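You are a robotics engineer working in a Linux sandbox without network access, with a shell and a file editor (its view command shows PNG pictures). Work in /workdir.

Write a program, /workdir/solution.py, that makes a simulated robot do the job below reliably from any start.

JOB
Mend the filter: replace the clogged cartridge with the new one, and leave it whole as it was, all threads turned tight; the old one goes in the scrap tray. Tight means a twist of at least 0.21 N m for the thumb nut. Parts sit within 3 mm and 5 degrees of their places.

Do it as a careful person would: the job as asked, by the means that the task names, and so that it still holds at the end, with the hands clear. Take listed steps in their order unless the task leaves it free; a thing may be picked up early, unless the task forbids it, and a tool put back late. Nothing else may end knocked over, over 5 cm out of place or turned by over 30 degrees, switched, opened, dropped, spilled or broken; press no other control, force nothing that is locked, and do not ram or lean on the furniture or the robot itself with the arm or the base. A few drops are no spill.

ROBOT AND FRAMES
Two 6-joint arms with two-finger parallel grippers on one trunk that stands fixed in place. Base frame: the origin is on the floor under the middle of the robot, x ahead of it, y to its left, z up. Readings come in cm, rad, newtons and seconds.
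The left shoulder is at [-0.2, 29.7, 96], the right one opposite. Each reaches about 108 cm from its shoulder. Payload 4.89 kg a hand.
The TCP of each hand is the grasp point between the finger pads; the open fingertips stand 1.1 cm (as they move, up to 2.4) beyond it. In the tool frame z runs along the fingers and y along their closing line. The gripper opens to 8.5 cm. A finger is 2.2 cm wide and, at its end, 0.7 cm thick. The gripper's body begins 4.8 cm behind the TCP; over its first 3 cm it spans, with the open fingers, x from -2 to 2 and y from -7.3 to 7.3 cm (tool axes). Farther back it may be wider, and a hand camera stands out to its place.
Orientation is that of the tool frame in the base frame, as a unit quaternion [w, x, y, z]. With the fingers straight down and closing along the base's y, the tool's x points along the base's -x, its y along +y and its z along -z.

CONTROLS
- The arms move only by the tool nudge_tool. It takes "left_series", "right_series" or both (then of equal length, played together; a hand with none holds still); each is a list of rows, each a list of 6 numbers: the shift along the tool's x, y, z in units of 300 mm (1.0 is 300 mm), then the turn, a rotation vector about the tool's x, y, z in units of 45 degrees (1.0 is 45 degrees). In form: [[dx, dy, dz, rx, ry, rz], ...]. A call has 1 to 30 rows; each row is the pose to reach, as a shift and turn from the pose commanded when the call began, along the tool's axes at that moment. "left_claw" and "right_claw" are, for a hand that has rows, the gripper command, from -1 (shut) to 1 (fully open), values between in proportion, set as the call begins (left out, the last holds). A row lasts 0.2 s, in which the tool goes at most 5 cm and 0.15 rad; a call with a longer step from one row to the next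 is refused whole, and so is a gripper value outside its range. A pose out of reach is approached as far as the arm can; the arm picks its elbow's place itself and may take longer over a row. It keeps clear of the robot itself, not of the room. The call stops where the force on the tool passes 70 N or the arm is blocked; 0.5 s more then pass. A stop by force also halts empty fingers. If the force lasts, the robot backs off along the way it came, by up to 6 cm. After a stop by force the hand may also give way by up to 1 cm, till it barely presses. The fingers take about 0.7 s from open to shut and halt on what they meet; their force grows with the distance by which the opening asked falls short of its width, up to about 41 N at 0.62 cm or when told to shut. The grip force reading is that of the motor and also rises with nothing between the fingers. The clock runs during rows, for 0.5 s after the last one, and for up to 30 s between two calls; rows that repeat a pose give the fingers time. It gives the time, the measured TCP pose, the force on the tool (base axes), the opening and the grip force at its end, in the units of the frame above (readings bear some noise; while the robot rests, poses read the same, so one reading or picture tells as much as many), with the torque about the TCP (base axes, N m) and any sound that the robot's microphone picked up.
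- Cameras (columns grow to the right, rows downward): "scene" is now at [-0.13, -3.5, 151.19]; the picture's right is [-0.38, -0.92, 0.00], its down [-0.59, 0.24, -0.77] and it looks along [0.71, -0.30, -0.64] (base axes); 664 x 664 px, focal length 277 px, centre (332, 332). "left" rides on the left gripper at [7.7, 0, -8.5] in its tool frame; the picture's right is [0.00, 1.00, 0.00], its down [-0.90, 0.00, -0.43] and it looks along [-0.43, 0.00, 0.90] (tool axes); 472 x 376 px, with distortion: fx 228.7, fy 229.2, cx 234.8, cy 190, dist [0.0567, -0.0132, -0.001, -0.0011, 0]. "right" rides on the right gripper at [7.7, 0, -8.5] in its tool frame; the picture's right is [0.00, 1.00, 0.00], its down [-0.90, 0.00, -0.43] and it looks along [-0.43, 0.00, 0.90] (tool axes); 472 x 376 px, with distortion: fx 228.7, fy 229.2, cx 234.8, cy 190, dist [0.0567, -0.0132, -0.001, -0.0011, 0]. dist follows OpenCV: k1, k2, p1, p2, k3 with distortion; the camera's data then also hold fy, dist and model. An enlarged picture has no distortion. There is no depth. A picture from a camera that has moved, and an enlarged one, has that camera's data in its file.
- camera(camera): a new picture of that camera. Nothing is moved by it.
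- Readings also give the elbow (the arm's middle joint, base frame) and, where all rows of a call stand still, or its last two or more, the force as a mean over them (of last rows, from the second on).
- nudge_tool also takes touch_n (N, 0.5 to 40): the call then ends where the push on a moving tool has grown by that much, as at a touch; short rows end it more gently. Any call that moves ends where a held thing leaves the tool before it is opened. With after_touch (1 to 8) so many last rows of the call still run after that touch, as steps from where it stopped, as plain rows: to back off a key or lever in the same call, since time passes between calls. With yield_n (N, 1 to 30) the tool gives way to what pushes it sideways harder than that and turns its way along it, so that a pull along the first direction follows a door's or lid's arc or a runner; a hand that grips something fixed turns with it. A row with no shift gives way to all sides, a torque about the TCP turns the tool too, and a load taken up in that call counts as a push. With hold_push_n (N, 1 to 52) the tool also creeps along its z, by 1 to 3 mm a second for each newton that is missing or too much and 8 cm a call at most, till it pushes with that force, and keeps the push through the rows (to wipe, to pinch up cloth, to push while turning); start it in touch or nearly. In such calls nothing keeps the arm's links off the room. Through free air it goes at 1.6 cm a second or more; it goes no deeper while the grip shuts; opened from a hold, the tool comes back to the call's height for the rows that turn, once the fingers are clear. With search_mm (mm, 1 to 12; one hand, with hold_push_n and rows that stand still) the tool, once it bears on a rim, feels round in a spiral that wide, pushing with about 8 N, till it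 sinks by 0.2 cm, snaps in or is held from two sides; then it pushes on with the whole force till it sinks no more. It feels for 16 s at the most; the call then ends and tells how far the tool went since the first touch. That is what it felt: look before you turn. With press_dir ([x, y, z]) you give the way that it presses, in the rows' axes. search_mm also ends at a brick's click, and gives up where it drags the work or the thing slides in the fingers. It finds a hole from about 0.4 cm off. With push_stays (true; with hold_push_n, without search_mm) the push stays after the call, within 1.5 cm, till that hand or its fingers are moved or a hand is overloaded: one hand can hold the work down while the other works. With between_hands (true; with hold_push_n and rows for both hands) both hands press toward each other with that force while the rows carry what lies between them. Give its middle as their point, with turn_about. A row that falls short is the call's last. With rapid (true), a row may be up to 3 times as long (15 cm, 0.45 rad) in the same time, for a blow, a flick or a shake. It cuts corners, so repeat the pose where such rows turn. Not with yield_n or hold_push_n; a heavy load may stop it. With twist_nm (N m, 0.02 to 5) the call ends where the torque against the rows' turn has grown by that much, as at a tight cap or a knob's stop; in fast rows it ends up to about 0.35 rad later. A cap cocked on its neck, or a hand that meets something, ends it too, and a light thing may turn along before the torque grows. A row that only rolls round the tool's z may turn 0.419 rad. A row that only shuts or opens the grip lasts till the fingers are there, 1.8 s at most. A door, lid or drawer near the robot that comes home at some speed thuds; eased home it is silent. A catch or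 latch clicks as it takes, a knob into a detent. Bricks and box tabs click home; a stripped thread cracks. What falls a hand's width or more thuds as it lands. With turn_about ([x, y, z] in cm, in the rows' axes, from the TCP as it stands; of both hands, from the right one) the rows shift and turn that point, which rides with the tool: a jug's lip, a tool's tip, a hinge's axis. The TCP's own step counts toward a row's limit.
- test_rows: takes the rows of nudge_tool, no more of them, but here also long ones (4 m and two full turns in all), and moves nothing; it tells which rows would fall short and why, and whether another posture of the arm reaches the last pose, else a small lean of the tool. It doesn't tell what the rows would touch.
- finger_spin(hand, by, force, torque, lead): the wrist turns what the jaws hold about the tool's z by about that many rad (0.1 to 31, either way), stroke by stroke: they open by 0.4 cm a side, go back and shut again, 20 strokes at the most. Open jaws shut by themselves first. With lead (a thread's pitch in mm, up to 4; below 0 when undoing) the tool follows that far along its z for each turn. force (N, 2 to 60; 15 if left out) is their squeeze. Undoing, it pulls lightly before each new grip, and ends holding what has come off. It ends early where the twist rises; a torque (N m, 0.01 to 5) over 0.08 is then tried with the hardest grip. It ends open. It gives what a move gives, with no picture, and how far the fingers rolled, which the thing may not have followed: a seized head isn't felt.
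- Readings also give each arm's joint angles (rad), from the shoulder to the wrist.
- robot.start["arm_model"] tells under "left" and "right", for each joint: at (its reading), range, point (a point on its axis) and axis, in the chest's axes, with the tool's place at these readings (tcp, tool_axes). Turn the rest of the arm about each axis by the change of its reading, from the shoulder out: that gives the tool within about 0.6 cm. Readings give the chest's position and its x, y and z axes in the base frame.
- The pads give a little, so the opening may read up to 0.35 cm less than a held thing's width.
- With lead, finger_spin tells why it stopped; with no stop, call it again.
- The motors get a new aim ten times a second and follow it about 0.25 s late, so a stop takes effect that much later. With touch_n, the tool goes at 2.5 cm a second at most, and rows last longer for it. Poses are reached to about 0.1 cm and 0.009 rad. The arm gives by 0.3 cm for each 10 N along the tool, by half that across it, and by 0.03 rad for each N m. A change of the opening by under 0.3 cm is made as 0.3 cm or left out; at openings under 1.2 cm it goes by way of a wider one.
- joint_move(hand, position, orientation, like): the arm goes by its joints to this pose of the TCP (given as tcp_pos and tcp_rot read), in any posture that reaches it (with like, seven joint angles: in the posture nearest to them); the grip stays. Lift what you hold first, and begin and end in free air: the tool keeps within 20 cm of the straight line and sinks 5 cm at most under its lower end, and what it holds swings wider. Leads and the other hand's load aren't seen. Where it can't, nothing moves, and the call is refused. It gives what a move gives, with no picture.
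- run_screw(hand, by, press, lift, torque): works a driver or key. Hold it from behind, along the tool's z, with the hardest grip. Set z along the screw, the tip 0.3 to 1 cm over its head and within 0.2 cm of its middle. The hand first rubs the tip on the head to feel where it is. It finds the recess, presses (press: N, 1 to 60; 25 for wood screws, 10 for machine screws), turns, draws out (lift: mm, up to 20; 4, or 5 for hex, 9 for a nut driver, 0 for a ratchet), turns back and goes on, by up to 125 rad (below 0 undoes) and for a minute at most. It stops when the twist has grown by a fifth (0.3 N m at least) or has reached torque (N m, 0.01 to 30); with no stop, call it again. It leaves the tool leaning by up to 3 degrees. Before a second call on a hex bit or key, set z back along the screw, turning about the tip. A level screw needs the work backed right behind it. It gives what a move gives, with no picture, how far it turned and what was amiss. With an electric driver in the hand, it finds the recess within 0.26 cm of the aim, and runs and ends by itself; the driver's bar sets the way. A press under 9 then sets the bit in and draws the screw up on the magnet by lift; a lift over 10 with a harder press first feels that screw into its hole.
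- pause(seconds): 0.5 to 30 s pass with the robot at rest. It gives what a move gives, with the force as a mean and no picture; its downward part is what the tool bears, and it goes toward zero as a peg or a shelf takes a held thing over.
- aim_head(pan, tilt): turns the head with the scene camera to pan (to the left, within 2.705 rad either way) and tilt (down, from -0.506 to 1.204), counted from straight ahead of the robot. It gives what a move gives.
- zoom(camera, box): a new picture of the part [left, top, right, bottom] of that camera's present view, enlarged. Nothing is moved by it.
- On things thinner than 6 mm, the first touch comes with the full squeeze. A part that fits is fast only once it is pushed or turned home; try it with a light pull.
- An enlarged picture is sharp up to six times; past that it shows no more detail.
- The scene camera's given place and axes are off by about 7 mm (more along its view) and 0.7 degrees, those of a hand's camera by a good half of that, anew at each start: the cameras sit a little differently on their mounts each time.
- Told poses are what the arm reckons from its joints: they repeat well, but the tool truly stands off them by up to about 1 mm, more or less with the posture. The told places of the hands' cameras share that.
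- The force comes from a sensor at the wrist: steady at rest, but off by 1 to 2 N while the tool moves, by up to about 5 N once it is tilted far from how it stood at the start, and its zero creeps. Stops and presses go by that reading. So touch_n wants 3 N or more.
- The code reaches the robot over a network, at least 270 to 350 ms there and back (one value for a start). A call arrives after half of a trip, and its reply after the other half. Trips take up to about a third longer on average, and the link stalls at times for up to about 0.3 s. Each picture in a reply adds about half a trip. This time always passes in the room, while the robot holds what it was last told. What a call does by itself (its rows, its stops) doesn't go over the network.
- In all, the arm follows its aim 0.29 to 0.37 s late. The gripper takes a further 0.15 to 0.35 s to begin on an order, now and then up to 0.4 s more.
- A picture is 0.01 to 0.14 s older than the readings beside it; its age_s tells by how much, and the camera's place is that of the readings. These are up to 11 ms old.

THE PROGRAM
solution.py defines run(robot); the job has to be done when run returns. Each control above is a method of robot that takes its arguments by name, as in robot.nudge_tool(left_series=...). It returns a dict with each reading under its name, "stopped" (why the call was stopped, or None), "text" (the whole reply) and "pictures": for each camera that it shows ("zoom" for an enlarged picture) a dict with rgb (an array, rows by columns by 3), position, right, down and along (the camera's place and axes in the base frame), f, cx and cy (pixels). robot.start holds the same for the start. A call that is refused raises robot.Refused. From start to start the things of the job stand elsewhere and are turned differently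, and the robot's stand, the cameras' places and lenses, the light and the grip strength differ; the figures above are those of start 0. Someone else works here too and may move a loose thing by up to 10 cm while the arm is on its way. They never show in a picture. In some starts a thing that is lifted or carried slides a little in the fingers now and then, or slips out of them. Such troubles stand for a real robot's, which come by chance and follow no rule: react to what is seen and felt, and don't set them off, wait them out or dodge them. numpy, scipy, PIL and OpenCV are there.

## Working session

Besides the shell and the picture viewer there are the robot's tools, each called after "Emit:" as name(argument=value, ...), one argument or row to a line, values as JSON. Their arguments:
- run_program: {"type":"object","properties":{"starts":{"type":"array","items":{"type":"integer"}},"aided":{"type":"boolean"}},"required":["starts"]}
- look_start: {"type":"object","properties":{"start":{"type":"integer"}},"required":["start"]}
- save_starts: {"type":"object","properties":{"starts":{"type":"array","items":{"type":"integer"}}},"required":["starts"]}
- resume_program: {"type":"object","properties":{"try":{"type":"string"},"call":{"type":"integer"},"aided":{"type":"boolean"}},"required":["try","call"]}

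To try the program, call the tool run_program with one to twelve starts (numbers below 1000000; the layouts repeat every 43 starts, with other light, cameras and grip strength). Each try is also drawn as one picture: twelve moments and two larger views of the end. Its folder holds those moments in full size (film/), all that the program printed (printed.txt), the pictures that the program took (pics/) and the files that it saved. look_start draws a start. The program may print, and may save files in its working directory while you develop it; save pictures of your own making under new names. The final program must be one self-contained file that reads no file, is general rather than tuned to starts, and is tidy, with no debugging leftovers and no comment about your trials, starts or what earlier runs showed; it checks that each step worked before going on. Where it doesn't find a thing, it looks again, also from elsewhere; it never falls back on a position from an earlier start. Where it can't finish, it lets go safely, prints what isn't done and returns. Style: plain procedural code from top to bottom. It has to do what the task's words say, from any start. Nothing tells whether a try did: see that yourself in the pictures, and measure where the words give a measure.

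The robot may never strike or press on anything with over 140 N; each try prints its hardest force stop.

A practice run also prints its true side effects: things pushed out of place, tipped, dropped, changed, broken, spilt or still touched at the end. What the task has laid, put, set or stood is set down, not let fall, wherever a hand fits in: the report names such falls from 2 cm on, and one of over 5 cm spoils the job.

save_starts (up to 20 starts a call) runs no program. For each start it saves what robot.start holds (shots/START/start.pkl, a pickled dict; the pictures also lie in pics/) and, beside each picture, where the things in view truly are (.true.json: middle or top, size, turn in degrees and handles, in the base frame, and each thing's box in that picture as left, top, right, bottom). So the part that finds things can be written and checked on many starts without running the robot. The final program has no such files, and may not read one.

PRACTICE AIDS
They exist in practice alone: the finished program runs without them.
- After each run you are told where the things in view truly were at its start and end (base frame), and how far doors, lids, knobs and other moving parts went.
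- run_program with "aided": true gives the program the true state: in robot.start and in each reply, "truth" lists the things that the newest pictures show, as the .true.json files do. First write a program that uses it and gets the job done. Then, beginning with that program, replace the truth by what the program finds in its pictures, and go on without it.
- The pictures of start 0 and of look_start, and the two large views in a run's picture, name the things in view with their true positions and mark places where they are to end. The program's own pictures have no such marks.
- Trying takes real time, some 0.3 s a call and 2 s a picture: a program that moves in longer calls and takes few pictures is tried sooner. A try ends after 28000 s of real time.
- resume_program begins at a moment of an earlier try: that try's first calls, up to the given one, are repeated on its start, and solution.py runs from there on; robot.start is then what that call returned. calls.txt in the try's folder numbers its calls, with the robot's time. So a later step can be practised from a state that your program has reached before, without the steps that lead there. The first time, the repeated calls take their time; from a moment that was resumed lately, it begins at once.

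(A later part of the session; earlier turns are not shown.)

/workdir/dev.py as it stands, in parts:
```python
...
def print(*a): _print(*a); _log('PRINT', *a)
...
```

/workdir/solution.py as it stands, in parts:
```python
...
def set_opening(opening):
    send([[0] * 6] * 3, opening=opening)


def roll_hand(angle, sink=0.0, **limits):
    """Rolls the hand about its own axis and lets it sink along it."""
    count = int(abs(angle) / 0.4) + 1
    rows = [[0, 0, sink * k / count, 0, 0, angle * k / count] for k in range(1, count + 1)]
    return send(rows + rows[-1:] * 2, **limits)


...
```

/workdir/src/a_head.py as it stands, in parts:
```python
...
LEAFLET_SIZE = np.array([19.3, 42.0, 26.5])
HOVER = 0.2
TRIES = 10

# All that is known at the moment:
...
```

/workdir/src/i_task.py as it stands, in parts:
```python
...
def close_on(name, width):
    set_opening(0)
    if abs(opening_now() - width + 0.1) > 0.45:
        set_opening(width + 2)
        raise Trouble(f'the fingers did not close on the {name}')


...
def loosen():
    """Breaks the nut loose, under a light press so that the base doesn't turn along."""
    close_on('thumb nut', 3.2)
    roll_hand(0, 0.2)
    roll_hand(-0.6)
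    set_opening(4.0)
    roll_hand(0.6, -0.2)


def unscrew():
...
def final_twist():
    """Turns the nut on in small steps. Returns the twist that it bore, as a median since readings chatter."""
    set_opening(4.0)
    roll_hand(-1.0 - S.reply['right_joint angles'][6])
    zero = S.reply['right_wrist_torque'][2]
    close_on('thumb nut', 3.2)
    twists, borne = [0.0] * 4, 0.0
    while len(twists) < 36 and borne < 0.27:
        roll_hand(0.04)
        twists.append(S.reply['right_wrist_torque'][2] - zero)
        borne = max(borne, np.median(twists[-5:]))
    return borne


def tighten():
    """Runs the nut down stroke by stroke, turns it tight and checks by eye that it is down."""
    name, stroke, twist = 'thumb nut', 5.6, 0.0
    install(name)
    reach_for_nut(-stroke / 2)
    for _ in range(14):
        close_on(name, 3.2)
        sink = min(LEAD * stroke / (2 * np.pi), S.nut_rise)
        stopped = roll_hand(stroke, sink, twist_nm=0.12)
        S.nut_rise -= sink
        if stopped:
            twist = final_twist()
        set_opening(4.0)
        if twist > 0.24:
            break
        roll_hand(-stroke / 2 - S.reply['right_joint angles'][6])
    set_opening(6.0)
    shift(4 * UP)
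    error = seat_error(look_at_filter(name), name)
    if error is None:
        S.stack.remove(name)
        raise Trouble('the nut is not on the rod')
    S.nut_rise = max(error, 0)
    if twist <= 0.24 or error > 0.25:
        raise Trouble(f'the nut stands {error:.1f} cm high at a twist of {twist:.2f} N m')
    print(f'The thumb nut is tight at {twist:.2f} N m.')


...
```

View /workdir/v/ring036.png

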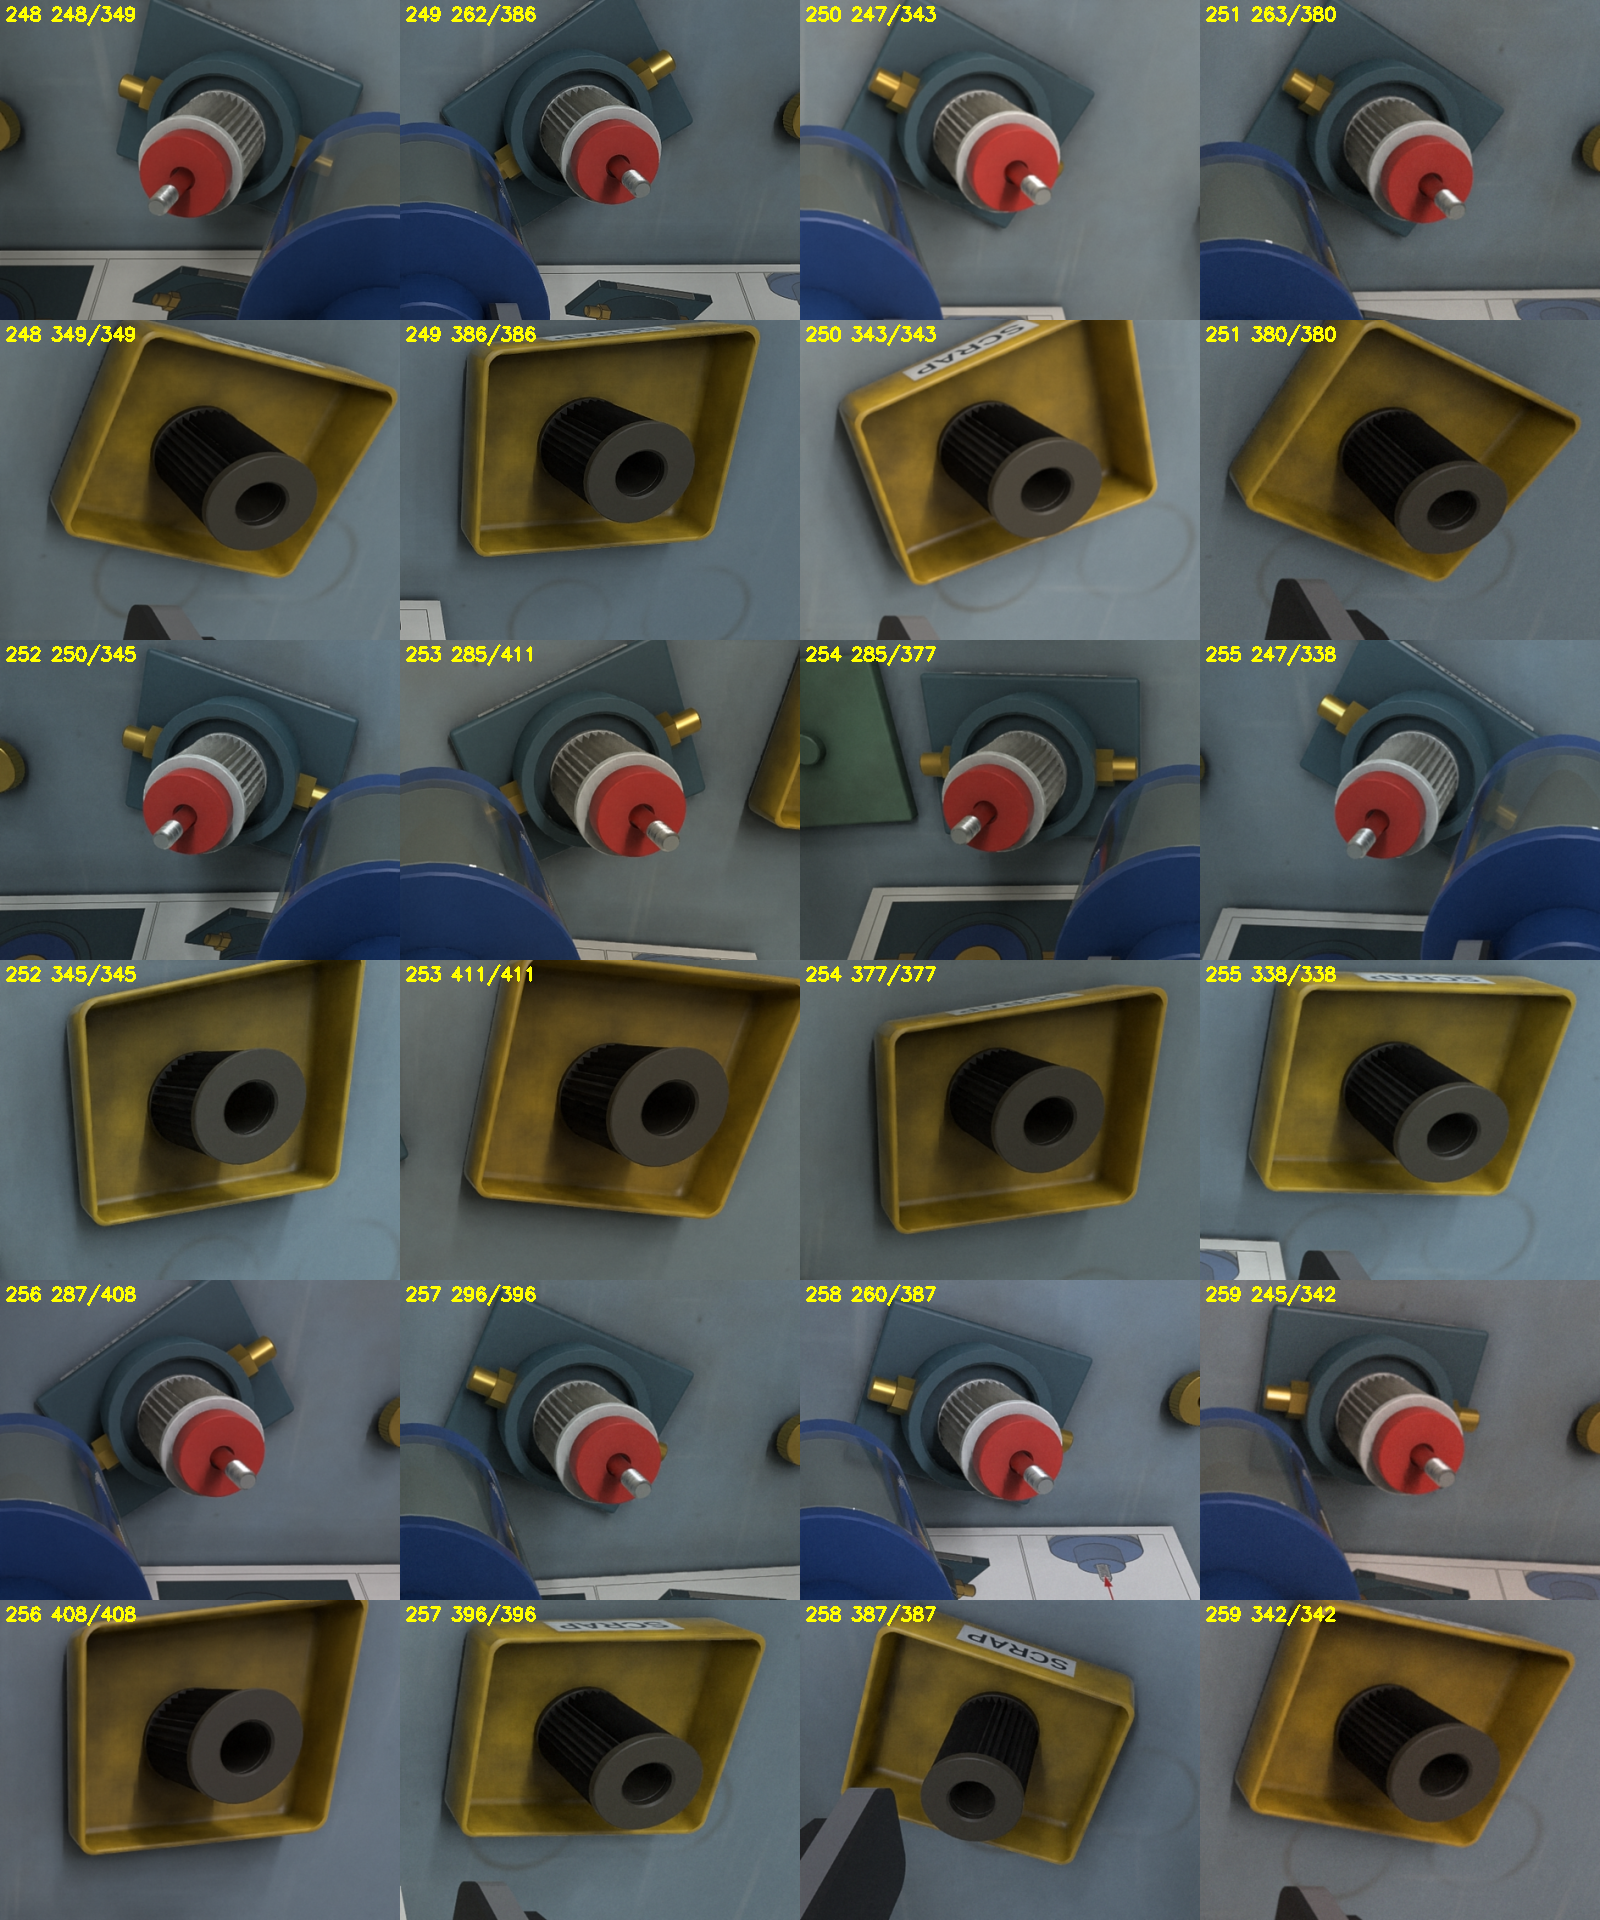

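```bash
cd /workdir && ls runs/036_start251/pics | tail -130 | tr '\n' ' '; echo; sed -n 255,318p runs/036_start251/calls.txt | awk '{printf "%s:%s(%.1f) ", $1,$2,$2-p; p=$2}'; echo; cat runs/036_start251/pics/$(ls runs/036_start251/pics | grep json | tail -40 | head -1); sed -n '/^def send/,/^def move/p' src/g_move.py
```

```text
000_right.json 000_right.png 000_scene.json 000_scene.png 006_zoom.json 006_zoom.png 009_zoom.json 009_zoom.png 011_zoom.json 011_zoom.png 014_zoom.json 014_zoom.png 016_zoom.json 016_zoom.png 019_zoom.json 019_zoom.png 021_zoom.json 021_zoom.png 024_zoom.json 024_zoom.png 027_zoom.json 027_zoom.png 036_zoom.json 036_zoom.png 038_zoom.json 038_zoom.png 041_zoom.json 041_zoom.png 043_zoom.json 043_zoom.png 046_zoom.json 046_zoom.png 048_zoom.json 048_zoom.png 051_zoom.json 051_zoom.png 058_zoom.json 058_zoom.png 060_zoom.json 060_zoom.png 073_zoom.json 073_zoom.png 125_zoom.json 125_zoom.png 131_zoom.json 131_zoom.png 142_zoom.json 142_zoom.png 148_zoom.json 148_zoom.png 152_zoom.json 152_zoom.png 161_zoom.json 161_zoom.png 167_zoom.json 167_zoom.png 172_zoom.json 172_zoom.png 180_zoom.json 180_zoom.png 183_zoom.json 183_zoom.png 188_zoom.json 188_zoom.png 194_zoom.json 194_zoom.png 202_zoom.json 202_zoom.png 204_zoom.json 204_zoom.png 206_zoom.json 206_zoom.png 208_zoom.json 208_zoom.png 210_zoom.json 210_zoom.png 212_zoom.json 212_zoom.png 219_zoom.json 219_zoom.png 220_zoom.json 220_zoom.png 222_zoom.json 222_zoom.png 231_zoom.json 231_zoom.png 233_zoom.json 233_zoom.png 242_zoom.json 242_zoom.png 243_zoom.json 243_zoom.png 245_zoom.json 245_zoom.png 255_zoom.json 255_zoom.png 257_zoom.json 257_zoom.png 263_zoom.json 263_zoom.png 264_zoom.json 264_zoom.png 267_zoom.json 267_zoom.png 277_zoom.json 277_zoom.png 281_zoom.json 281_zoom.png 287_zoom.json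 287_zoom.png 288_zoom.json 288_zoom.png 290_zoom.json 290_zoom.png 298_zoom.json 298_zoom.png 300_zoom.json 300_zoom.png 369_zoom.json 369_zoom.png 371_zoom.json 371_zoom.png 373_zoom.json 373_zoom.png 375_zoom.json 375_zoom.png 378_zoom.json 378_zoom.png 380_zoom.json 380_zoom.png 
255:564.8(564.8) 256:568.1(3.3) 257:571.1(3.0) 258:572.9(1.8) 259:575.1(2.2) 260:579.6(4.5) 261:581.6(2.0) 262:586.0(4.4) 263:588.0(2.0) 264:592.4(4.4) 265:594.1(1.7) 266:598.5(4.4) 267:600.4(1.9) 268:604.6(4.2) 269:606.5(1.9) 270:610.8(4.3) 271:612.7(1.9) 272:617.7(5.0) 273:619.7(2.0) 274:623.9(4.2) 275:626.4(2.5) 276:630.6(4.2) 277:632.6(2.0) 278:637.0(4.4) 279:639.1(2.1) 280:643.2(4.1) 281:645.2(2.0) 282:649.6(4.4) 283:651.6(2.0) 284:655.0(3.4) 285:657.0(2.0) 286:659.7(2.7) 287:661.7(2.0) 288:663.3(1.6) 289:664.9(1.6) 290:666.4(1.5) 291:668.0(1.6) 292:669.6(1.6) 293:671.2(1.6) 294:672.8(1.6) 295:674.4(1.6) 296:675.9(1.5) 297:677.5(1.6) 298:679.1(1.6) 299:680.6(1.5) 300:683.0(2.4) 301:684.6(1.6) 302:686.1(1.5) 303:687.7(1.6) 304:689.2(1.5) 305:690.8(1.6) 306:692.4(1.6) 307:693.9(1.5) 308:695.5(1.6) 309:697.0(1.5) 310:698.6(1.6) 311:700.3(1.7) 312:701.8(1.5) 313:703.4(1.6) 314:705.0(1.6) 315:706.6(1.6) 316:710.2(3.6) 317:712.1(1.9) 318:714.1(2.0) 
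{"position": [82.26, -35.79, 96.15], "right": [0.0055, 1.0, -0.0024], "down": [0.9001, -0.0039, 0.4357], "along": [0.4357, -0.0046, -0.9001], "f": 427.0, "cx": 234.2, "cy": 139.0, "age_s": 0.015}def send(rows, hand='right', opening=None, **limits):
    """Plays rows of shifts (cm) and turns (rad). Returns why they stopped, or None."""
    scaled = (np.array(rows, float) / ([30] * 3 + [np.pi / 4] * 3)).tolist()
    if opening is not None:
        limits[hand + '_claw'] = float(np.clip(opening / 8.5 * 2 - 1, -1, 1))
    try:
        S.reply = S.robot.nudge_tool(**{hand + '_series': scaled}, **limits)
    except S.robot.Refused as refusal:
        raise Trouble(f'a move was refused ({refusal})')
    if S.held is not None and (opening_now() < S.held.width - 0.9 or 'held thing left' in (S.reply['stopped'] or '')):
        lose_hold()
    return S.reply['stopped']


def forget(name):
    S.places[name] = middle_of(name, *S.poses.pop(name))


def forget_round(place, radius):
    """Forgets the poses of the parts near the place, since they may have been knocked."""
    for name in [name for name, (top, _) in S.poses.items() if flat_distance(top, place) < radius]:
        forget(name)


def lose_hold():
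    name, S.held = S.held.name, None
    S.places[name] = np.append(tool_pose()[0][:2], S.bench)
    forget_round(S.places[name], 20)
    raise Trouble(f'the {name} slipped out of the fingers')


def move(position, axes, step=4.0, hand='right', opening=None, touch=None):
```

```bash
cd /workdir && sed -n '/^def set_opening/,/^def /p;/^def opening_now/,/^def /p' src/g_move.py | head -30; cat > tw_test.py <<'E'
import numpy as np
def run(robot):
    R={'r':robot.start}
    def send(rows,opening=None,**k):
        if opening is not None: k['right_claw']=float(np.clip(opening/8.5*2-1,-1,1))
        R['r']=robot.nudge_tool(right_series=(np.array(rows,float)/([30]*3+[np.pi/4]*3)).tolist(),**k); return R['r']
    def roll(a,sink=0,**k):
        n=int(abs(a)/.4)+1; rows=[[0,0,sink*i/n,0,0,a*i/n] for i in range(1,n+1)]; return send(rows+rows[-1:]*2,**k)
    def log(tag):
        r=R['r']; t={x['name']:x.get('yaw') for x in r.get('truth',[]) if 'centre' in x}
        print(tag,'T %.2f'%r['right_wrist_torque'][2],'F',r['right_force'],'w',r['right_grip_width'],'j %.2f'%r['right_joint angles'][6],'nut',t.get('thumb nut'),'base',t.get('filter base'))
    log('start')
    send([[0]*6],4.0); log('open')
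    roll(-1.0-R['r']['right_joint angles'][6]); log('back')
    send([[0]*6],0); log('shut')
    for i in range(30): roll(0.04); log(i)
    send([[0]*6],4.0); log('open')
E
cp tw_test.py solution.py
```

```text
def opening_now():
    return S.reply['right_grip_width']


def force_now():
def set_opening(opening):
    send([[0] * 6] * 3, opening=opening)


def roll_hand(angle, sink=0.0, **limits):
```

Emit:
resume_program(
  try="036_start251",
  call=284,
  aided=true,
)

```text
start 251: the program ran to its end; ended at 711 s after 34 calls; force stops 0; side effects: none; picture: runs/037_start251/film.png
truly, at the start (base frame, cm): filter base middle [85.9, -24.1, 81.7], turned -120.0 degrees; new cartridge middle [77.2, -51.0, 76.3], turned -83.0 degrees; seal ring middle [85.9, -24.1, 85.3], turned -120.0 degrees; filter bowl middle [85.9, -24.1, 83.0], turned -120.0 degrees; thumb nut middle [85.9, -24.1, 89.0], turned -120.0 degrees; clogged cartridge middle [85.9, -24.1, 81.3], turned -120.0 degrees; scrap tray top [91.6, 15.8, 74.4], turned -114.0 degrees
truly, at the end (base frame, cm): filter base middle [85.8, -24.1, 81.7], turned -121.0 degrees; new cartridge middle [85.7, -24.1, 81.3], turned 74.0 degrees; seal ring middle [85.8, -24.1, 85.3], turned -121.0 degrees; filter bowl middle [85.8, -24.1, 83.0], turned -121.0 degrees; thumb nut middle [85.8, -24.1, 89.0], turned 160.0 degrees; clogged cartridge middle [92.2, 16.0, 77.7], turned -90.0 degrees; scrap tray top [91.6, 15.8, 74.4], turned -114.0 degrees; coolant filter leaflet middle [107.4, -24.6, 87.3], turned -89.0 degrees; cartridge board middle [89.1, -46.2, 75.0], turned -91.0 degrees; spares carton middle [112.8, -17.8, 118.5], turned -94.0 degrees; scrap tray middle [91.6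, 15.8, 75.7], turned -114.0 degrees
start T -0.02 F [-0.4, -1.3, -1.4] w 3.16 j 1.51 nut -165.0 base -120.0
open T 0.00 F [-0.2, -0.2, -0.7] w 4.08 j 1.49 nut -164.0 base -120.0
back T 0.00 F [0.3, -0.5, -1.6] w 4.08 j -1.00 nut -164.0 base -120.0
shut T 0.01 F [1.1, -0.6, -1.0] w 3.09 j -1.00 nut -164.0 base -120.0
0 T 0.07 F [0.8, -0.3, -1.2] w 3.09 j -0.96 nut -166.0 base -120.0
1 T 0.08 F [-0.2, -0.3, -0.9] w 3.09 j -0.92 nut -168.0 base -120.0
2 T 0.14 F [-0.9, 0.2, -0.3] w 3.09 j -0.89 nut -170.0 base -120.0
3 T 0.12 F [-0.9, 0.9, -0.3] w 3.09 j -0.84 nut -173.0 base -120.0
4 T 0.07 F [-1.2, 1.2, -0.3] w 3.09 j -0.81 nut -175.0 base -120.0
5 T 0.17 F [-1.5, 0.2, -0.3] w 3.09 j -0.77 nut -177.0 base -120.0
6 T 0.17 F [1.1, -1.3, -1.1] w 3.09 j -0.73 nut -179.0 base -120.0
7 T 0.25 F [-2.0, 1.4, -0.4] w 3.09 j -0.69 nut 178.0 base -120.0
8 T 0.34 F [-1.5, 0.7, -0.2] w 3.09 j -0.65 nut 176.0 base -120.0
9 T 0.29 F [-1.3, 0.1, -0.1] w 3.13 j -0.61 nut 175.0 base -120.0
10 T 0.36 F [0.2, -1.4, -1.3] w 3.13 j -0.57 nut 173.0 base -120.0
11 T 0.20 F [0.7, -0.7, -0.9] w 3.13 j -0.54 nut 171.0 base -120.0
12 T 0.26 F [0.6, -1.0, -0.9] w 3.13 j -0.49 nut 169.0 base -120.0
13 T 0.31 F [1.0, -0.4, -1.2] w 3.13 j -0.46 nut 167.0 base -120.0
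14 T 0.61 F [0.6, 1.1, -0.8] w 3.13 j -0.41 nut 165.0 base -120.0
15 T 0.52 F [-0.8, -0.3, -1.0] w 3.13 j -0.38 nut 164.0 base -120.0
16 T 0.35 F [-0.3, -0.5, -0.9] w 3.16 j -0.34 nut 164.0 base -120.0
17 T 0.48 F [-0.5, 0.1, -0.9] w 3.16 j -0.29 nut 164.0 base -120.0
18 T 0.43 F [-0.3, 0.8, -4.0] w 3.16 j -0.25 nut 163.0 base -120.0
19 T 0.38 F [0.2, 0.1, -5.8] w 3.2 j -0.22 nut 163.0 base -120.0
20 T 0.38 F [-0.4, 0.7, -5.4] w 3.2 j -0.17 nut 163.0 base -120.0
21 T 0.28 F [-0.5, -0.4, -4.5] w 3.2 j -0.14 nut 162.0 base -120.0
22 T 0.30 F [0.0, 0.3, -7.0] w 3.16 j -0.09 nut 162.0 base -120.0
23 T 0.27 F [0.4, 1.3, -7.1] w 3.16 j -0.05 nut 162.0 base -120.0
24 T 0.17 F [-0.2, 1.1, -7.0] w 3.16 j -0.01 nut 162.0 base -120.0
25 T 0.11 F [-0.4, -0.4, -7.3] w 3.13 j 0.04 nut 162.0 base -120.0
26 T 0.24 F [0.4, 0.8, -7.3] w 3.13 j 0.07 nut 162.0 base -120.0
27 T 0.37 F [2.8, -1.0, -7.8] w 3.09 j 0.10 nut 162.0 base -120.0
28 T 0.48 F [0.7, 0.0, -4.6] w 3.09 j 0.14 nut 162.0 base -120.0
29 T 0.42 F [2.1, -1.8, -4.3] w 3.13 j 0.18 nut 161.0 base -121.0
open T -0.01 F [0.1, -0.2, -0.9] w 4.01 j 0.20 nut 160.0 base -121.0
```

```bash
cd /workdir && cat > tw_test2.py <<'E'
def run(robot):
    r=robot.start
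    print('T',r['right_wrist_torque'],'F',r['right_force'],'w',r['right_grip_width'],'j',r['right_joint angles'][6],'pos',r['right_tcp_pos'],{x['name']:x.get('yaw') for x in r.get('truth',[]) if 'centre' in x and x['name'] in ('thumb nut','filter base')})
E
cp tw_test2.py solution.py
```

```text
(no output)
```

Emit:
resume_program(
  try="036_start251",
  call=300,
  aided=true,
)

```text
start 251: the program ran to its end; ended at 683 s after 0 calls; force stops 0; side effects: cf nut is still touched; picture: runs/038_start251/film.png
truly, at the start (base frame, cm): filter base middle [85.9, -24.1, 81.7], turned -120.0 degrees; new cartridge middle [77.2, -51.0, 76.3], turned -83.0 degrees; seal ring middle [85.9, -24.1, 85.3], turned -120.0 degrees; filter bowl middle [85.9, -24.1, 83.0], turned -120.0 degrees; thumb nut middle [85.9, -24.1, 89.0], turned -120.0 degrees; clogged cartridge middle [85.9, -24.1, 81.3], turned -120.0 degrees; scrap tray top [91.6, 15.8, 74.4], turned -114.0 degrees
truly, at the end (base frame, cm): filter base middle [85.8, -24.1, 81.7], turned -120.0 degrees; new cartridge middle [85.8, -24.1, 81.3], turned 75.0 degrees; filter bowl middle [85.8, -24.0, 83.0], turned -120.0 degrees; thumb nut middle [85.8, -24.1, 89.0], turned 169.0 degrees; clogged cartridge middle [92.2, 16.0, 77.7], turned -90.0 degrees; scrap tray top [91.6, 15.8, 74.4], turned -114.0 degrees; coolant filter leaflet middle [107.4, -24.6, 87.3], turned -89.0 degrees; cartridge board middle [89.1, -46.2, 75.0], turned -91.0 degrees; spares carton middle [112.8, -17.8, 118.5], turned -94.0 degrees; scrap tray middle [91.6, 15.8, 75.7], turned -114.0 degrees
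T [0.23, 0.01, 0.1] F [1.3, -2.3, -5.3] w 3.13 j -0.489 pos [85.84, -24.05, 90.66] {'filter base': -120.0, 'thumb nut': 169.0}
```

Emit:
resume_program(
  try="036_start251",
  call=307,
  aided=true,
)

```text
start 251: the program ran to its end; ended at 694 s after 0 calls; force stops 0; side effects: cf nut is still touched; picture: runs/039_start251/film.png
truly, at the start (base frame, cm): filter base middle [85.9, -24.1, 81.7], turned -120.0 degrees; new cartridge middle [77.2, -51.0, 76.3], turned -83.0 degrees; seal ring middle [85.9, -24.1, 85.3], turned -120.0 degrees; filter bowl middle [85.9, -24.1, 83.0], turned -120.0 degrees; thumb nut middle [85.9, -24.1, 89.0], turned -120.0 degrees; clogged cartridge middle [85.9, -24.1, 81.3], turned -120.0 degrees; scrap tray top [91.6, 15.8, 74.4], turned -114.0 degrees
truly, at the end (base frame, cm): filter base middle [85.8, -24.1, 81.7], turned -129.0 degrees; new cartridge middle [85.8, -24.1, 81.3], turned 66.0 degrees; filter bowl middle [85.9, -24.1, 83.0], turned -129.0 degrees; thumb nut middle [85.8, -24.1, 89.0], turned 154.0 degrees; clogged cartridge middle [92.2, 16.0, 77.7], turned -90.0 degrees; scrap tray top [91.6, 15.8, 74.4], turned -114.0 degrees; coolant filter leaflet middle [107.4, -24.6, 87.3], turned -89.0 degrees; cartridge board middle [89.1, -46.2, 75.0], turned -91.0 degrees; spares carton middle [112.8, -17.8, 118.5], turned -94.0 degrees; scrap tray middle [91.6, 15.8, 75.7], turned -114.0 degrees
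T [0.7, 0.04, 0.18] F [-0.2, -0.8, -7.0] w 3.13 j -0.211 pos [85.86, -24.09, 90.64] {'filter base': -129.0, 'thumb nut': 154.0}
```

Emit:
resume_program(
  try="036_start251",
  call=315,
  aided=true,
)

```text
start 251: the program ran to its end; ended at 707 s after 0 calls; force stops 0; side effects: cf nut is still touched; picture: runs/040_start251/film.png
truly, at the start (base frame, cm): filter base middle [85.9, -24.1, 81.7], turned -120.0 degrees; new cartridge middle [77.2, -51.0, 76.3], turned -83.0 degrees; seal ring middle [85.9, -24.1, 85.3], turned -120.0 degrees; filter bowl middle [85.9, -24.1, 83.0], turned -120.0 degrees; thumb nut middle [85.9, -24.1, 89.0], turned -120.0 degrees; clogged cartridge middle [85.9, -24.1, 81.3], turned -120.0 degrees; scrap tray top [91.6, 15.8, 74.4], turned -114.0 degrees
truly, at the end (base frame, cm): filter base middle [85.8, -24.1, 81.7], turned -137.0 degrees; new cartridge middle [85.7, -24.0, 81.3], turned 58.0 degrees; filter bowl middle [85.8, -24.0, 83.0], turned -137.0 degrees; thumb nut middle [85.8, -24.1, 89.0], turned 145.0 degrees; clogged cartridge middle [92.2, 16.0, 77.7], turned -90.0 degrees; scrap tray top [91.6, 15.8, 74.4], turned -114.0 degrees; coolant filter leaflet middle [107.4, -24.6, 87.3], turned -89.0 degrees; cartridge board middle [89.1, -46.2, 75.0], turned -91.0 degrees; spares carton middle [112.8, -17.8, 118.5], turned -94.0 degrees; scrap tray middle [91.6, 15.8, 75.7], turned -114.0 degrees
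T [0.23, 0.06, 0.34] F [-2.5, -2.6, -6.3] w 3.2 j 0.105 pos [85.84, -24.05, 90.62] {'filter base': -137.0, 'thumb nut': 145.0}
```

```bash
cd /workdir && cp solution_036.py solution.py && python - <<'E'
import glob,re,numpy as np
for d in sorted(glob.glob('runs/03[345]_start*')):
    L=[l.split() for l in open(d+'/log.txt') if ' TW ' in l]
    S=[l for l in L if l[2]=='0.04']
    if not S: continue
    T=[float(l[3]) for l in S]
    try:
        nut=np.unwrap(np.radians([float(l[5]) for l in S])); base=[float(l[6]) for l in S]
        print(d[5:],len(S),'nut %d'%np.degrees(nut[-1]-nut[0]),'base %d'%(base[-1]-base[0]),'rel %d'%((float(S[-1][5])-base[-1]+180)%360-180),' '.join('%d'%(100*t) for t in T))
    except Exception as e: print(d,len(S),e)
E
cat t9.py | head -40
```

```text
033_start212 3 nut -2 base 0 rel -94 28 36 32
033_start213 14 nut -22 base 0 rel -102 8 9 12 11 14 21 21 21 26 28 35 26 26 28
033_start214 7 nut -13 base 0 rel -128 18 17 18 27 32 35 34
033_start215 8 nut -13 base 0 rel 20 20 16 21 24 19 34 43 28
033_start216 10 nut -20 base 0 rel 100 3 8 10 12 14 19 17 27 28 41
033_start217 4 nut -5 base 0 rel -95 25 27 35 48
033_start218 5 nut -5 base 0 rel -101 25 26 34 36 28
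033_start219 11 nut -22 base 0 rel -110 8 12 9 12 9 13 18 32 27 22 28
033_start220 8 nut -11 base 0 rel -109 14 18 21 25 28 34 31 32
033_start221 14 nut -27 base 0 rel -118 5 7 8 11 11 13 16 16 26 23 28 31 37 35
033_start222 5 nut -4 base 0 rel -117 26 32 43 28 38
034_start224 6 nut -11 base 0 rel -73 16 22 25 36 42 44
034_start225 19 nut -18 base 0 rel -76 13 13 20 21 24 27 30 21 12 17 16 12 10 15 18 22 32 41 45
034_start226 3 nut -4 base 0 rel -69 43 32 42
034_start227 26 nut -31 base -1 rel -79 3 5 5 6 11 10 12 17 17 19 21 32 21 30 25 23 21 8 17 10 -1 14 25 37 45 45
034_start228 9 nut -15 base 0 rel -70 12 16 22 25 25 27 37 42 44
034_start229 3 nut -4 base 0 rel -71 31 35 39
034_start230 10 nut -7 base 0 rel -95 19 18 19 4 17 26 36 42 25 31
034_start231 11 nut -17 base 0 rel -70 9 -3 10 8 12 7 17 22 25 25 36
034_start232 3 nut -3 base 0 rel -71 31 27 37
034_start233 7 nut -9 base 0 rel -74 15 16 19 20 27 30 33
034_start234 9 nut -14 base 0 rel -66 15 16 15 23 26 26 40 34 35
034_start235 15 nut -23 base 0 rel -70 9 6 13 11 17 14 28 18 10 21 22 23 53 43 26
035_start236 3 nut -1 base 0 rel -97 43 35 31
035_start237 12 nut -21 base 0 rel -71 6 8 10 12 10 16 21 23 24 20 26 28
035_start238 6 nut -11 base 0 rel -76 13 25 30 21 42 38
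035_start239 3 nut -4 base 0 rel -71 32 45 47
035_start240 19 nut -17 base 0 rel -83 12 14 17 19 25 25 33 25 17 26 23 20 12 4 15 21 32 44 50
035_start241 8 nut -15 base 0 rel -68 9 12 15 18 14 27 36 34
035_start242 10 nut -18 base 0 rel -53 10 11 13 12 25 21 25 30 34 36
035_start243 13 nut -18 base 0 rel -76 12 6 6 12 8 18 19 21 22 27 32 31 31
035_start244 8 nut -15 base 0 rel -53 9 16 16 12 11 27 34 32
035_start245 3 nut -3 base 0 rel -68 27 28 28
035_start246 14 nut -27 base 0 rel -65 7 9 9 11 8 18 23 23 21 20 39 24 45 42
035_start247 9 nut -15 base 0 rel -65 7 14 8 21 20 19 28 40 30
# refit all logged close looks: python t9.py glob [names]
import re,time; from dv import *
def cases(pat):
    for d in sorted(glob.glob(pat)):
        if not glob.glob(d+'/views.pkl') or not glob.glob(d+'/log.txt'): continue
        V=loadrun(d)
        for l in open(d+'/log.txt'):
            m=re.search(r'part views \[([\d, ]+)\] (thumb nut|bowl|seal ring|old cartridge|new cartridge) (.*)',l)
            if m: yield d,V,[int(x) for x in m[1].split(',')],m[2],m[3]
TRUE = {'thumb nut': 'thumb nut', 'bowl': 'filter bowl', 'seal ring': 'seal ring', 'old cartridge': 'clogged cartridge', 'new cartridge': 'new cartridge'}
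if __name__=='__main__':
  seen=set(); n=0
  for d,V,ns,name,rest in cases(sys.argv[1]):
    if len(sys.argv)>2 and name not in sys.argv[2]: continue
    t=next((V[k]['truth'].get(TRUE[name]) for k in ns if TRUE[name] in V[k]['truth']),None)
    key=(d,name,str(t and t['centre']),tuple(np.round(V[ns[0]]['tool'][0]/3)))
    if key in seen: continue
    seen.add(key)
    views=[view_of(V[k]) for k in ns]
    for v in views: v.things=round_things(name)
    t0=time.time(); r=fit_part(views,name); dt=time.time()-t0; n+=1
    s=''
    if r is not None:
        c=middle_of(name,*r); tilt=np.degrees(np.arccos(r[1][2])); sh=fit_rims(views,PARTS[name],*r,[.01]*6,0.03)[2]
        s='%s tilt %.0f share %.2f'%(c,tilt,sh)
        if t:
            tt=min(t['tilt'],180-t['tilt']) if PARTS[name].two_sided else t['tilt']
            e=np.linalg.norm(c-t['centre']); s+=' err %.2f %.0f'%(e,tilt-tt)
            if e<.3 and abs(tilt-tt)<4 and sh>.58 and 'v' not in sys.argv: continue
    print(d[5:],ns,name,s,t and (t['centre'],t['tilt']),'%.1fs'%dt)
  print(n)
```

```bash
cd /workdir && cat > tw_test3.py <<'E'
import numpy as np
PRESSES=[0,0.2]*6
def run(robot):
    R={'r':robot.start}
    def send(rows,opening=None,**k):
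        if opening is not None: k['right_claw']=float(np.clip(opening/8.5*2-1,-1,1))
        R['r']=robot.nudge_tool(right_series=(np.array(rows,float)/([30]*3+[np.pi/4]*3)).tolist(),**k); return R['r']
    def roll(a,sink=0,**k):
        n=int(abs(a)/.4)+1; rows=[[0,0,sink*i/n,0,0,a*i/n] for i in range(1,n+1)]; return send(rows+rows[-1:]*2,**k)
    def yaws():
        t={x['name']:x.get('yaw') for x in R['r'].get('truth',[]) if 'centre' in x}; return t['thumb nut'],t['filter base']
    def rel():
        a,b=yaws(); return (a-b+180)%360-180
    def j(): return R['r']['right_joint angles'][6]
    def opn(w): send([[0]*6]*3,w)
    opn(4.0); rel0=rel(); rng=np.random.default_rng(1); print('rel0',rel0)
    for k,press in enumerate(PRESSES):
        roll(-1.0-j()+rng.uniform(-.26,.26)); zero=R['r']['right_wrist_torque'][2]; opn(0); b0=yaws()[1]
        if press: roll(0,press)
        T,F,B,stop=[0.]*4,[],[],None
        for i in range(26):
            roll(0.04); T.append(R['r']['right_wrist_torque'][2]-zero); F.append(R['r']['right_force'][2]); B.append(yaws()[1]-b0)
            if stop is None and np.median(T[-5:])>=.27: stop=(i,rel()-rel0,B[-1])
        print('press',press,'stop',stop,'end rel %d base %d'%(rel()-rel0,B[-1]),'Fz',' '.join('%d'%f for f in F[::4]),'| T',' '.join('%d'%(100*t) for t in T[4:]))
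        opn(4.0); roll(0,-press)
        for _ in range(4):
            if rel()-rel0>-3: break
            roll(rng.uniform(0,.5)); opn(0); roll(0,.2); roll(-np.radians(rel0-rel())-.03); opn(4.0); roll(0,-.2)
E
cp tw_test3.py solution.py
```

```text
(no output)
```

Emit:
resume_program(
  try="036_start251",
  call=284,
  aided=true,
)

```text
start 251: the program ran to its end; ended at 1460 s after 481 calls; force stops 0; side effects: none; picture: runs/041_start251/film.png
truly, at the start (base frame, cm): filter base middle [85.9, -24.1, 81.7], turned -120.0 degrees; new cartridge middle [77.2, -51.0, 76.3], turned -83.0 degrees; seal ring middle [85.9, -24.1, 85.3], turned -120.0 degrees; filter bowl middle [85.9, -24.1, 83.0], turned -120.0 degrees; thumb nut middle [85.9, -24.1, 89.0], turned -120.0 degrees; clogged cartridge middle [85.9, -24.1, 81.3], turned -120.0 degrees; scrap tray top [91.6, 15.8, 74.4], turned -114.0 degrees
truly, at the end (base frame, cm): filter base middle [85.8, -24.1, 81.7], turned -127.0 degrees; new cartridge middle [85.8, -24.0, 81.3], turned 67.0 degrees; filter bowl middle [85.9, -24.0, 83.0], turned -127.0 degrees; thumb nut middle [85.8, -24.1, 89.0], turned -170.0 degrees; clogged cartridge middle [92.2, 16.0, 77.7], turned -90.0 degrees; scrap tray top [91.6, 15.8, 74.4], turned -114.0 degrees; coolant filter leaflet middle [107.4, -24.6, 87.3], turned -89.0 degrees; cartridge board middle [89.1, -46.2, 75.0], turned -91.0 degrees; spares carton middle [112.8, -17.8, 118.5], turned -94.0 degrees; scrap tray middle [91.6, 15.8, 75.7], turned -114.0 degrees
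rel0 -44.0
press 0 stop (10, -24.0, 0.0) end rel -34 base 0 Fz -1 -1 0 0 -1 -7 -6 | T 7 9 9 12 8 8 14 22 28 28 39 52 23 42 49 55 39 25 45 39 27 27 20 28 9 12
press 0.2 stop (19, -27.0, 0.0) end rel -34 base 0 Fz 2 1 2 1 0 0 -1 | T 10 10 11 12 16 19 15 27 15 28 23 22 17 16 11 15 31 31 25 42 35 37 60 62 49 35
press 0 stop (13, -25.0, 0.0) end rel -31 base -6 Fz 0 0 0 -2 -4 -5 -6 | T 8 9 6 12 16 6 9 23 22 23 31 32 21 31 33 25 21 14 18 32 50 29 39 15 29 23
press 0.2 stop (22, -29.0, 0.0) end rel -33 base 0 Fz 2 2 2 2 0 -1 -1 | T 6 7 8 11 12 15 18 16 20 24 36 36 25 22 21 19 13 1 24 32 24 36 40 49 47 53
press 0 stop (14, -27.0, 0.0) end rel -34 base -1 Fz -1 0 -1 -1 -1 -5 -7 | T 5 8 8 11 12 13 15 16 20 23 21 35 32 26 48 42 66 40 49 36 51 43 36 27 24 8
press 0.2 stop (11, -26.0, 0.0) end rel -33 base 0 Fz 2 3 2 1 1 -1 -1 | T 9 11 6 13 18 15 25 25 17 39 37 27 52 57 55 50 40 39 32 24 36 24 21 19 -1 25
press 0 stop (11, -23.0, 0.0) end rel -32 base 0 Fz -1 -1 -1 -1 -1 -1 -1 | T 6 9 10 11 15 21 15 14 24 31 37 30 28 18 20 9 9 31 46 40 32 29 67 61 55 47
press 0.2 stop (9, -22.0, 0.0) end rel -34 base 0 Fz 2 2 2 3 3 2 0 | T 9 11 12 16 19 20 23 31 35 32 28 26 21 19 13 30 45 35 47 60 64 60 60 51 43 44
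press 0 stop (10, -23.0, 0.0) end rel -33 base 0 Fz -1 -1 0 -1 -1 -1 -1 | T 9 10 12 14 17 12 21 25 32 30 28 24 20 9 8 40 35 42 37 45 70 40 49 40 44 36
press 0.2 stop (11, -24.0, 0.0) end rel -32 base 0 Fz 2 2 2 1 -1 -1 -1 | T 6 6 8 9 12 13 15 18 26 27 39 43 33 28 32 31 28 23 15 6 11 28 32 54 56 50
press 0 stop (12, -27.0, 0.0) end rel -34 base 0 Fz -1 -1 -1 -1 -1 -4 -7 | T 8 11 11 10 16 24 14 20 23 16 28 47 44 43 61 48 55 49 41 44 37 22 33 13 26 11
press 0.2 stop (11, -22.0, 0.0) end rel -33 base 0 Fz 2 2 3 2 1 2 -1 | T 6 8 8 11 12 14 16 22 25 28 32 28 24 20 10 9 26 33 31 46 40 59 41 52 41 31
```

```bash
cd /workdir && cp -r src src_v5 && python - <<'E'
p='src/i_task.py'; s=open(p).read()
def sub(a,b):
    global s
    assert s.count(a)==1,a
    s=s.replace(a,b)
sub('''    roll_hand(0, 0.2)
    roll_hand(-0.6)
    set_opening(4.0)
    roll_hand(0.6, -0.2)
''','''    roll_hand(0, PRESS)
    roll_hand(-0.6)
    set_opening(4.0)
    roll_hand(0.6, -PRESS)
''')
sub('''    """Turns the nut on in small steps. Returns the twist that it bore, as a median since readings chatter."""
    set_opening(4.0)
''','''    """Turns the nut on in small steps, under a light press so that the base doesn't turn along.

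    Returns the twist that it bore, as a median since readings chatter.
    """
''')
sub('''    close_on('thumb nut', 3.2)
    twists, borne''','''    close_on('thumb nut', 3.2)
    roll_hand(0, PRESS)
    twists, borne''')
sub('''        borne = max(borne, np.median(twists[-5:]))
    return borne
''','''        borne = max(borne, np.median(twists[-5:]))
    set_opening(4.0)
    roll_hand(0, -PRESS)
    return borne
''')
sub('''        if stopped:
            twist = final_twist()
        set_opening(4.0)
''','''        set_opening(4.0)
        if stopped:
            twist = final_twist()
''')
open(p,'w').write(s)
p='src/a_head.py'; s=open(p).read()
sub('HOVER = 0.2\n','HOVER = 0.2\nPRESS = 0.2\n')
open(p,'w').write(s)
E
sh build.sh && python lint.py && diff solution_036.py solution.py; sh build.sh dev
```

```text
1748 solution.py
undefined set()
['base_yaw', 'bench', 'blocked_spots', 'board', 'camera', 'end', 'foot', 'front', 'held', 'leaflet', 'mount', 'nut_rise', 'places', 'poses', 'random', 'reply', 'robot', 'shoulder', 'stack', 'tray', 'tries']
51a52
> PRESS = 0.2
1496c1497
<     roll_hand(0, 0.2)
---
>     roll_hand(0, PRESS)
1499c1500
<     roll_hand(0.6, -0.2)
---
>     roll_hand(0.6, -PRESS)
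1627,1628c1628,1631
<     """Turns the nut on in small steps. Returns the twist that it bore, as a median since readings chatter."""
<     set_opening(4.0)
---
>     """Turns the nut on in small steps, under a light press so that the base doesn't turn along.
> 
>     Returns the twist that it bore, as a median since readings chatter.
>     """
1631a1635
>     roll_hand(0, PRESS)
1636a1641,1642
>     set_opening(4.0)
>     roll_hand(0, -PRESS)
1649a1656
>         set_opening(4.0)
1652d1658
<         set_opening(4.0)
1852 solution.py
```

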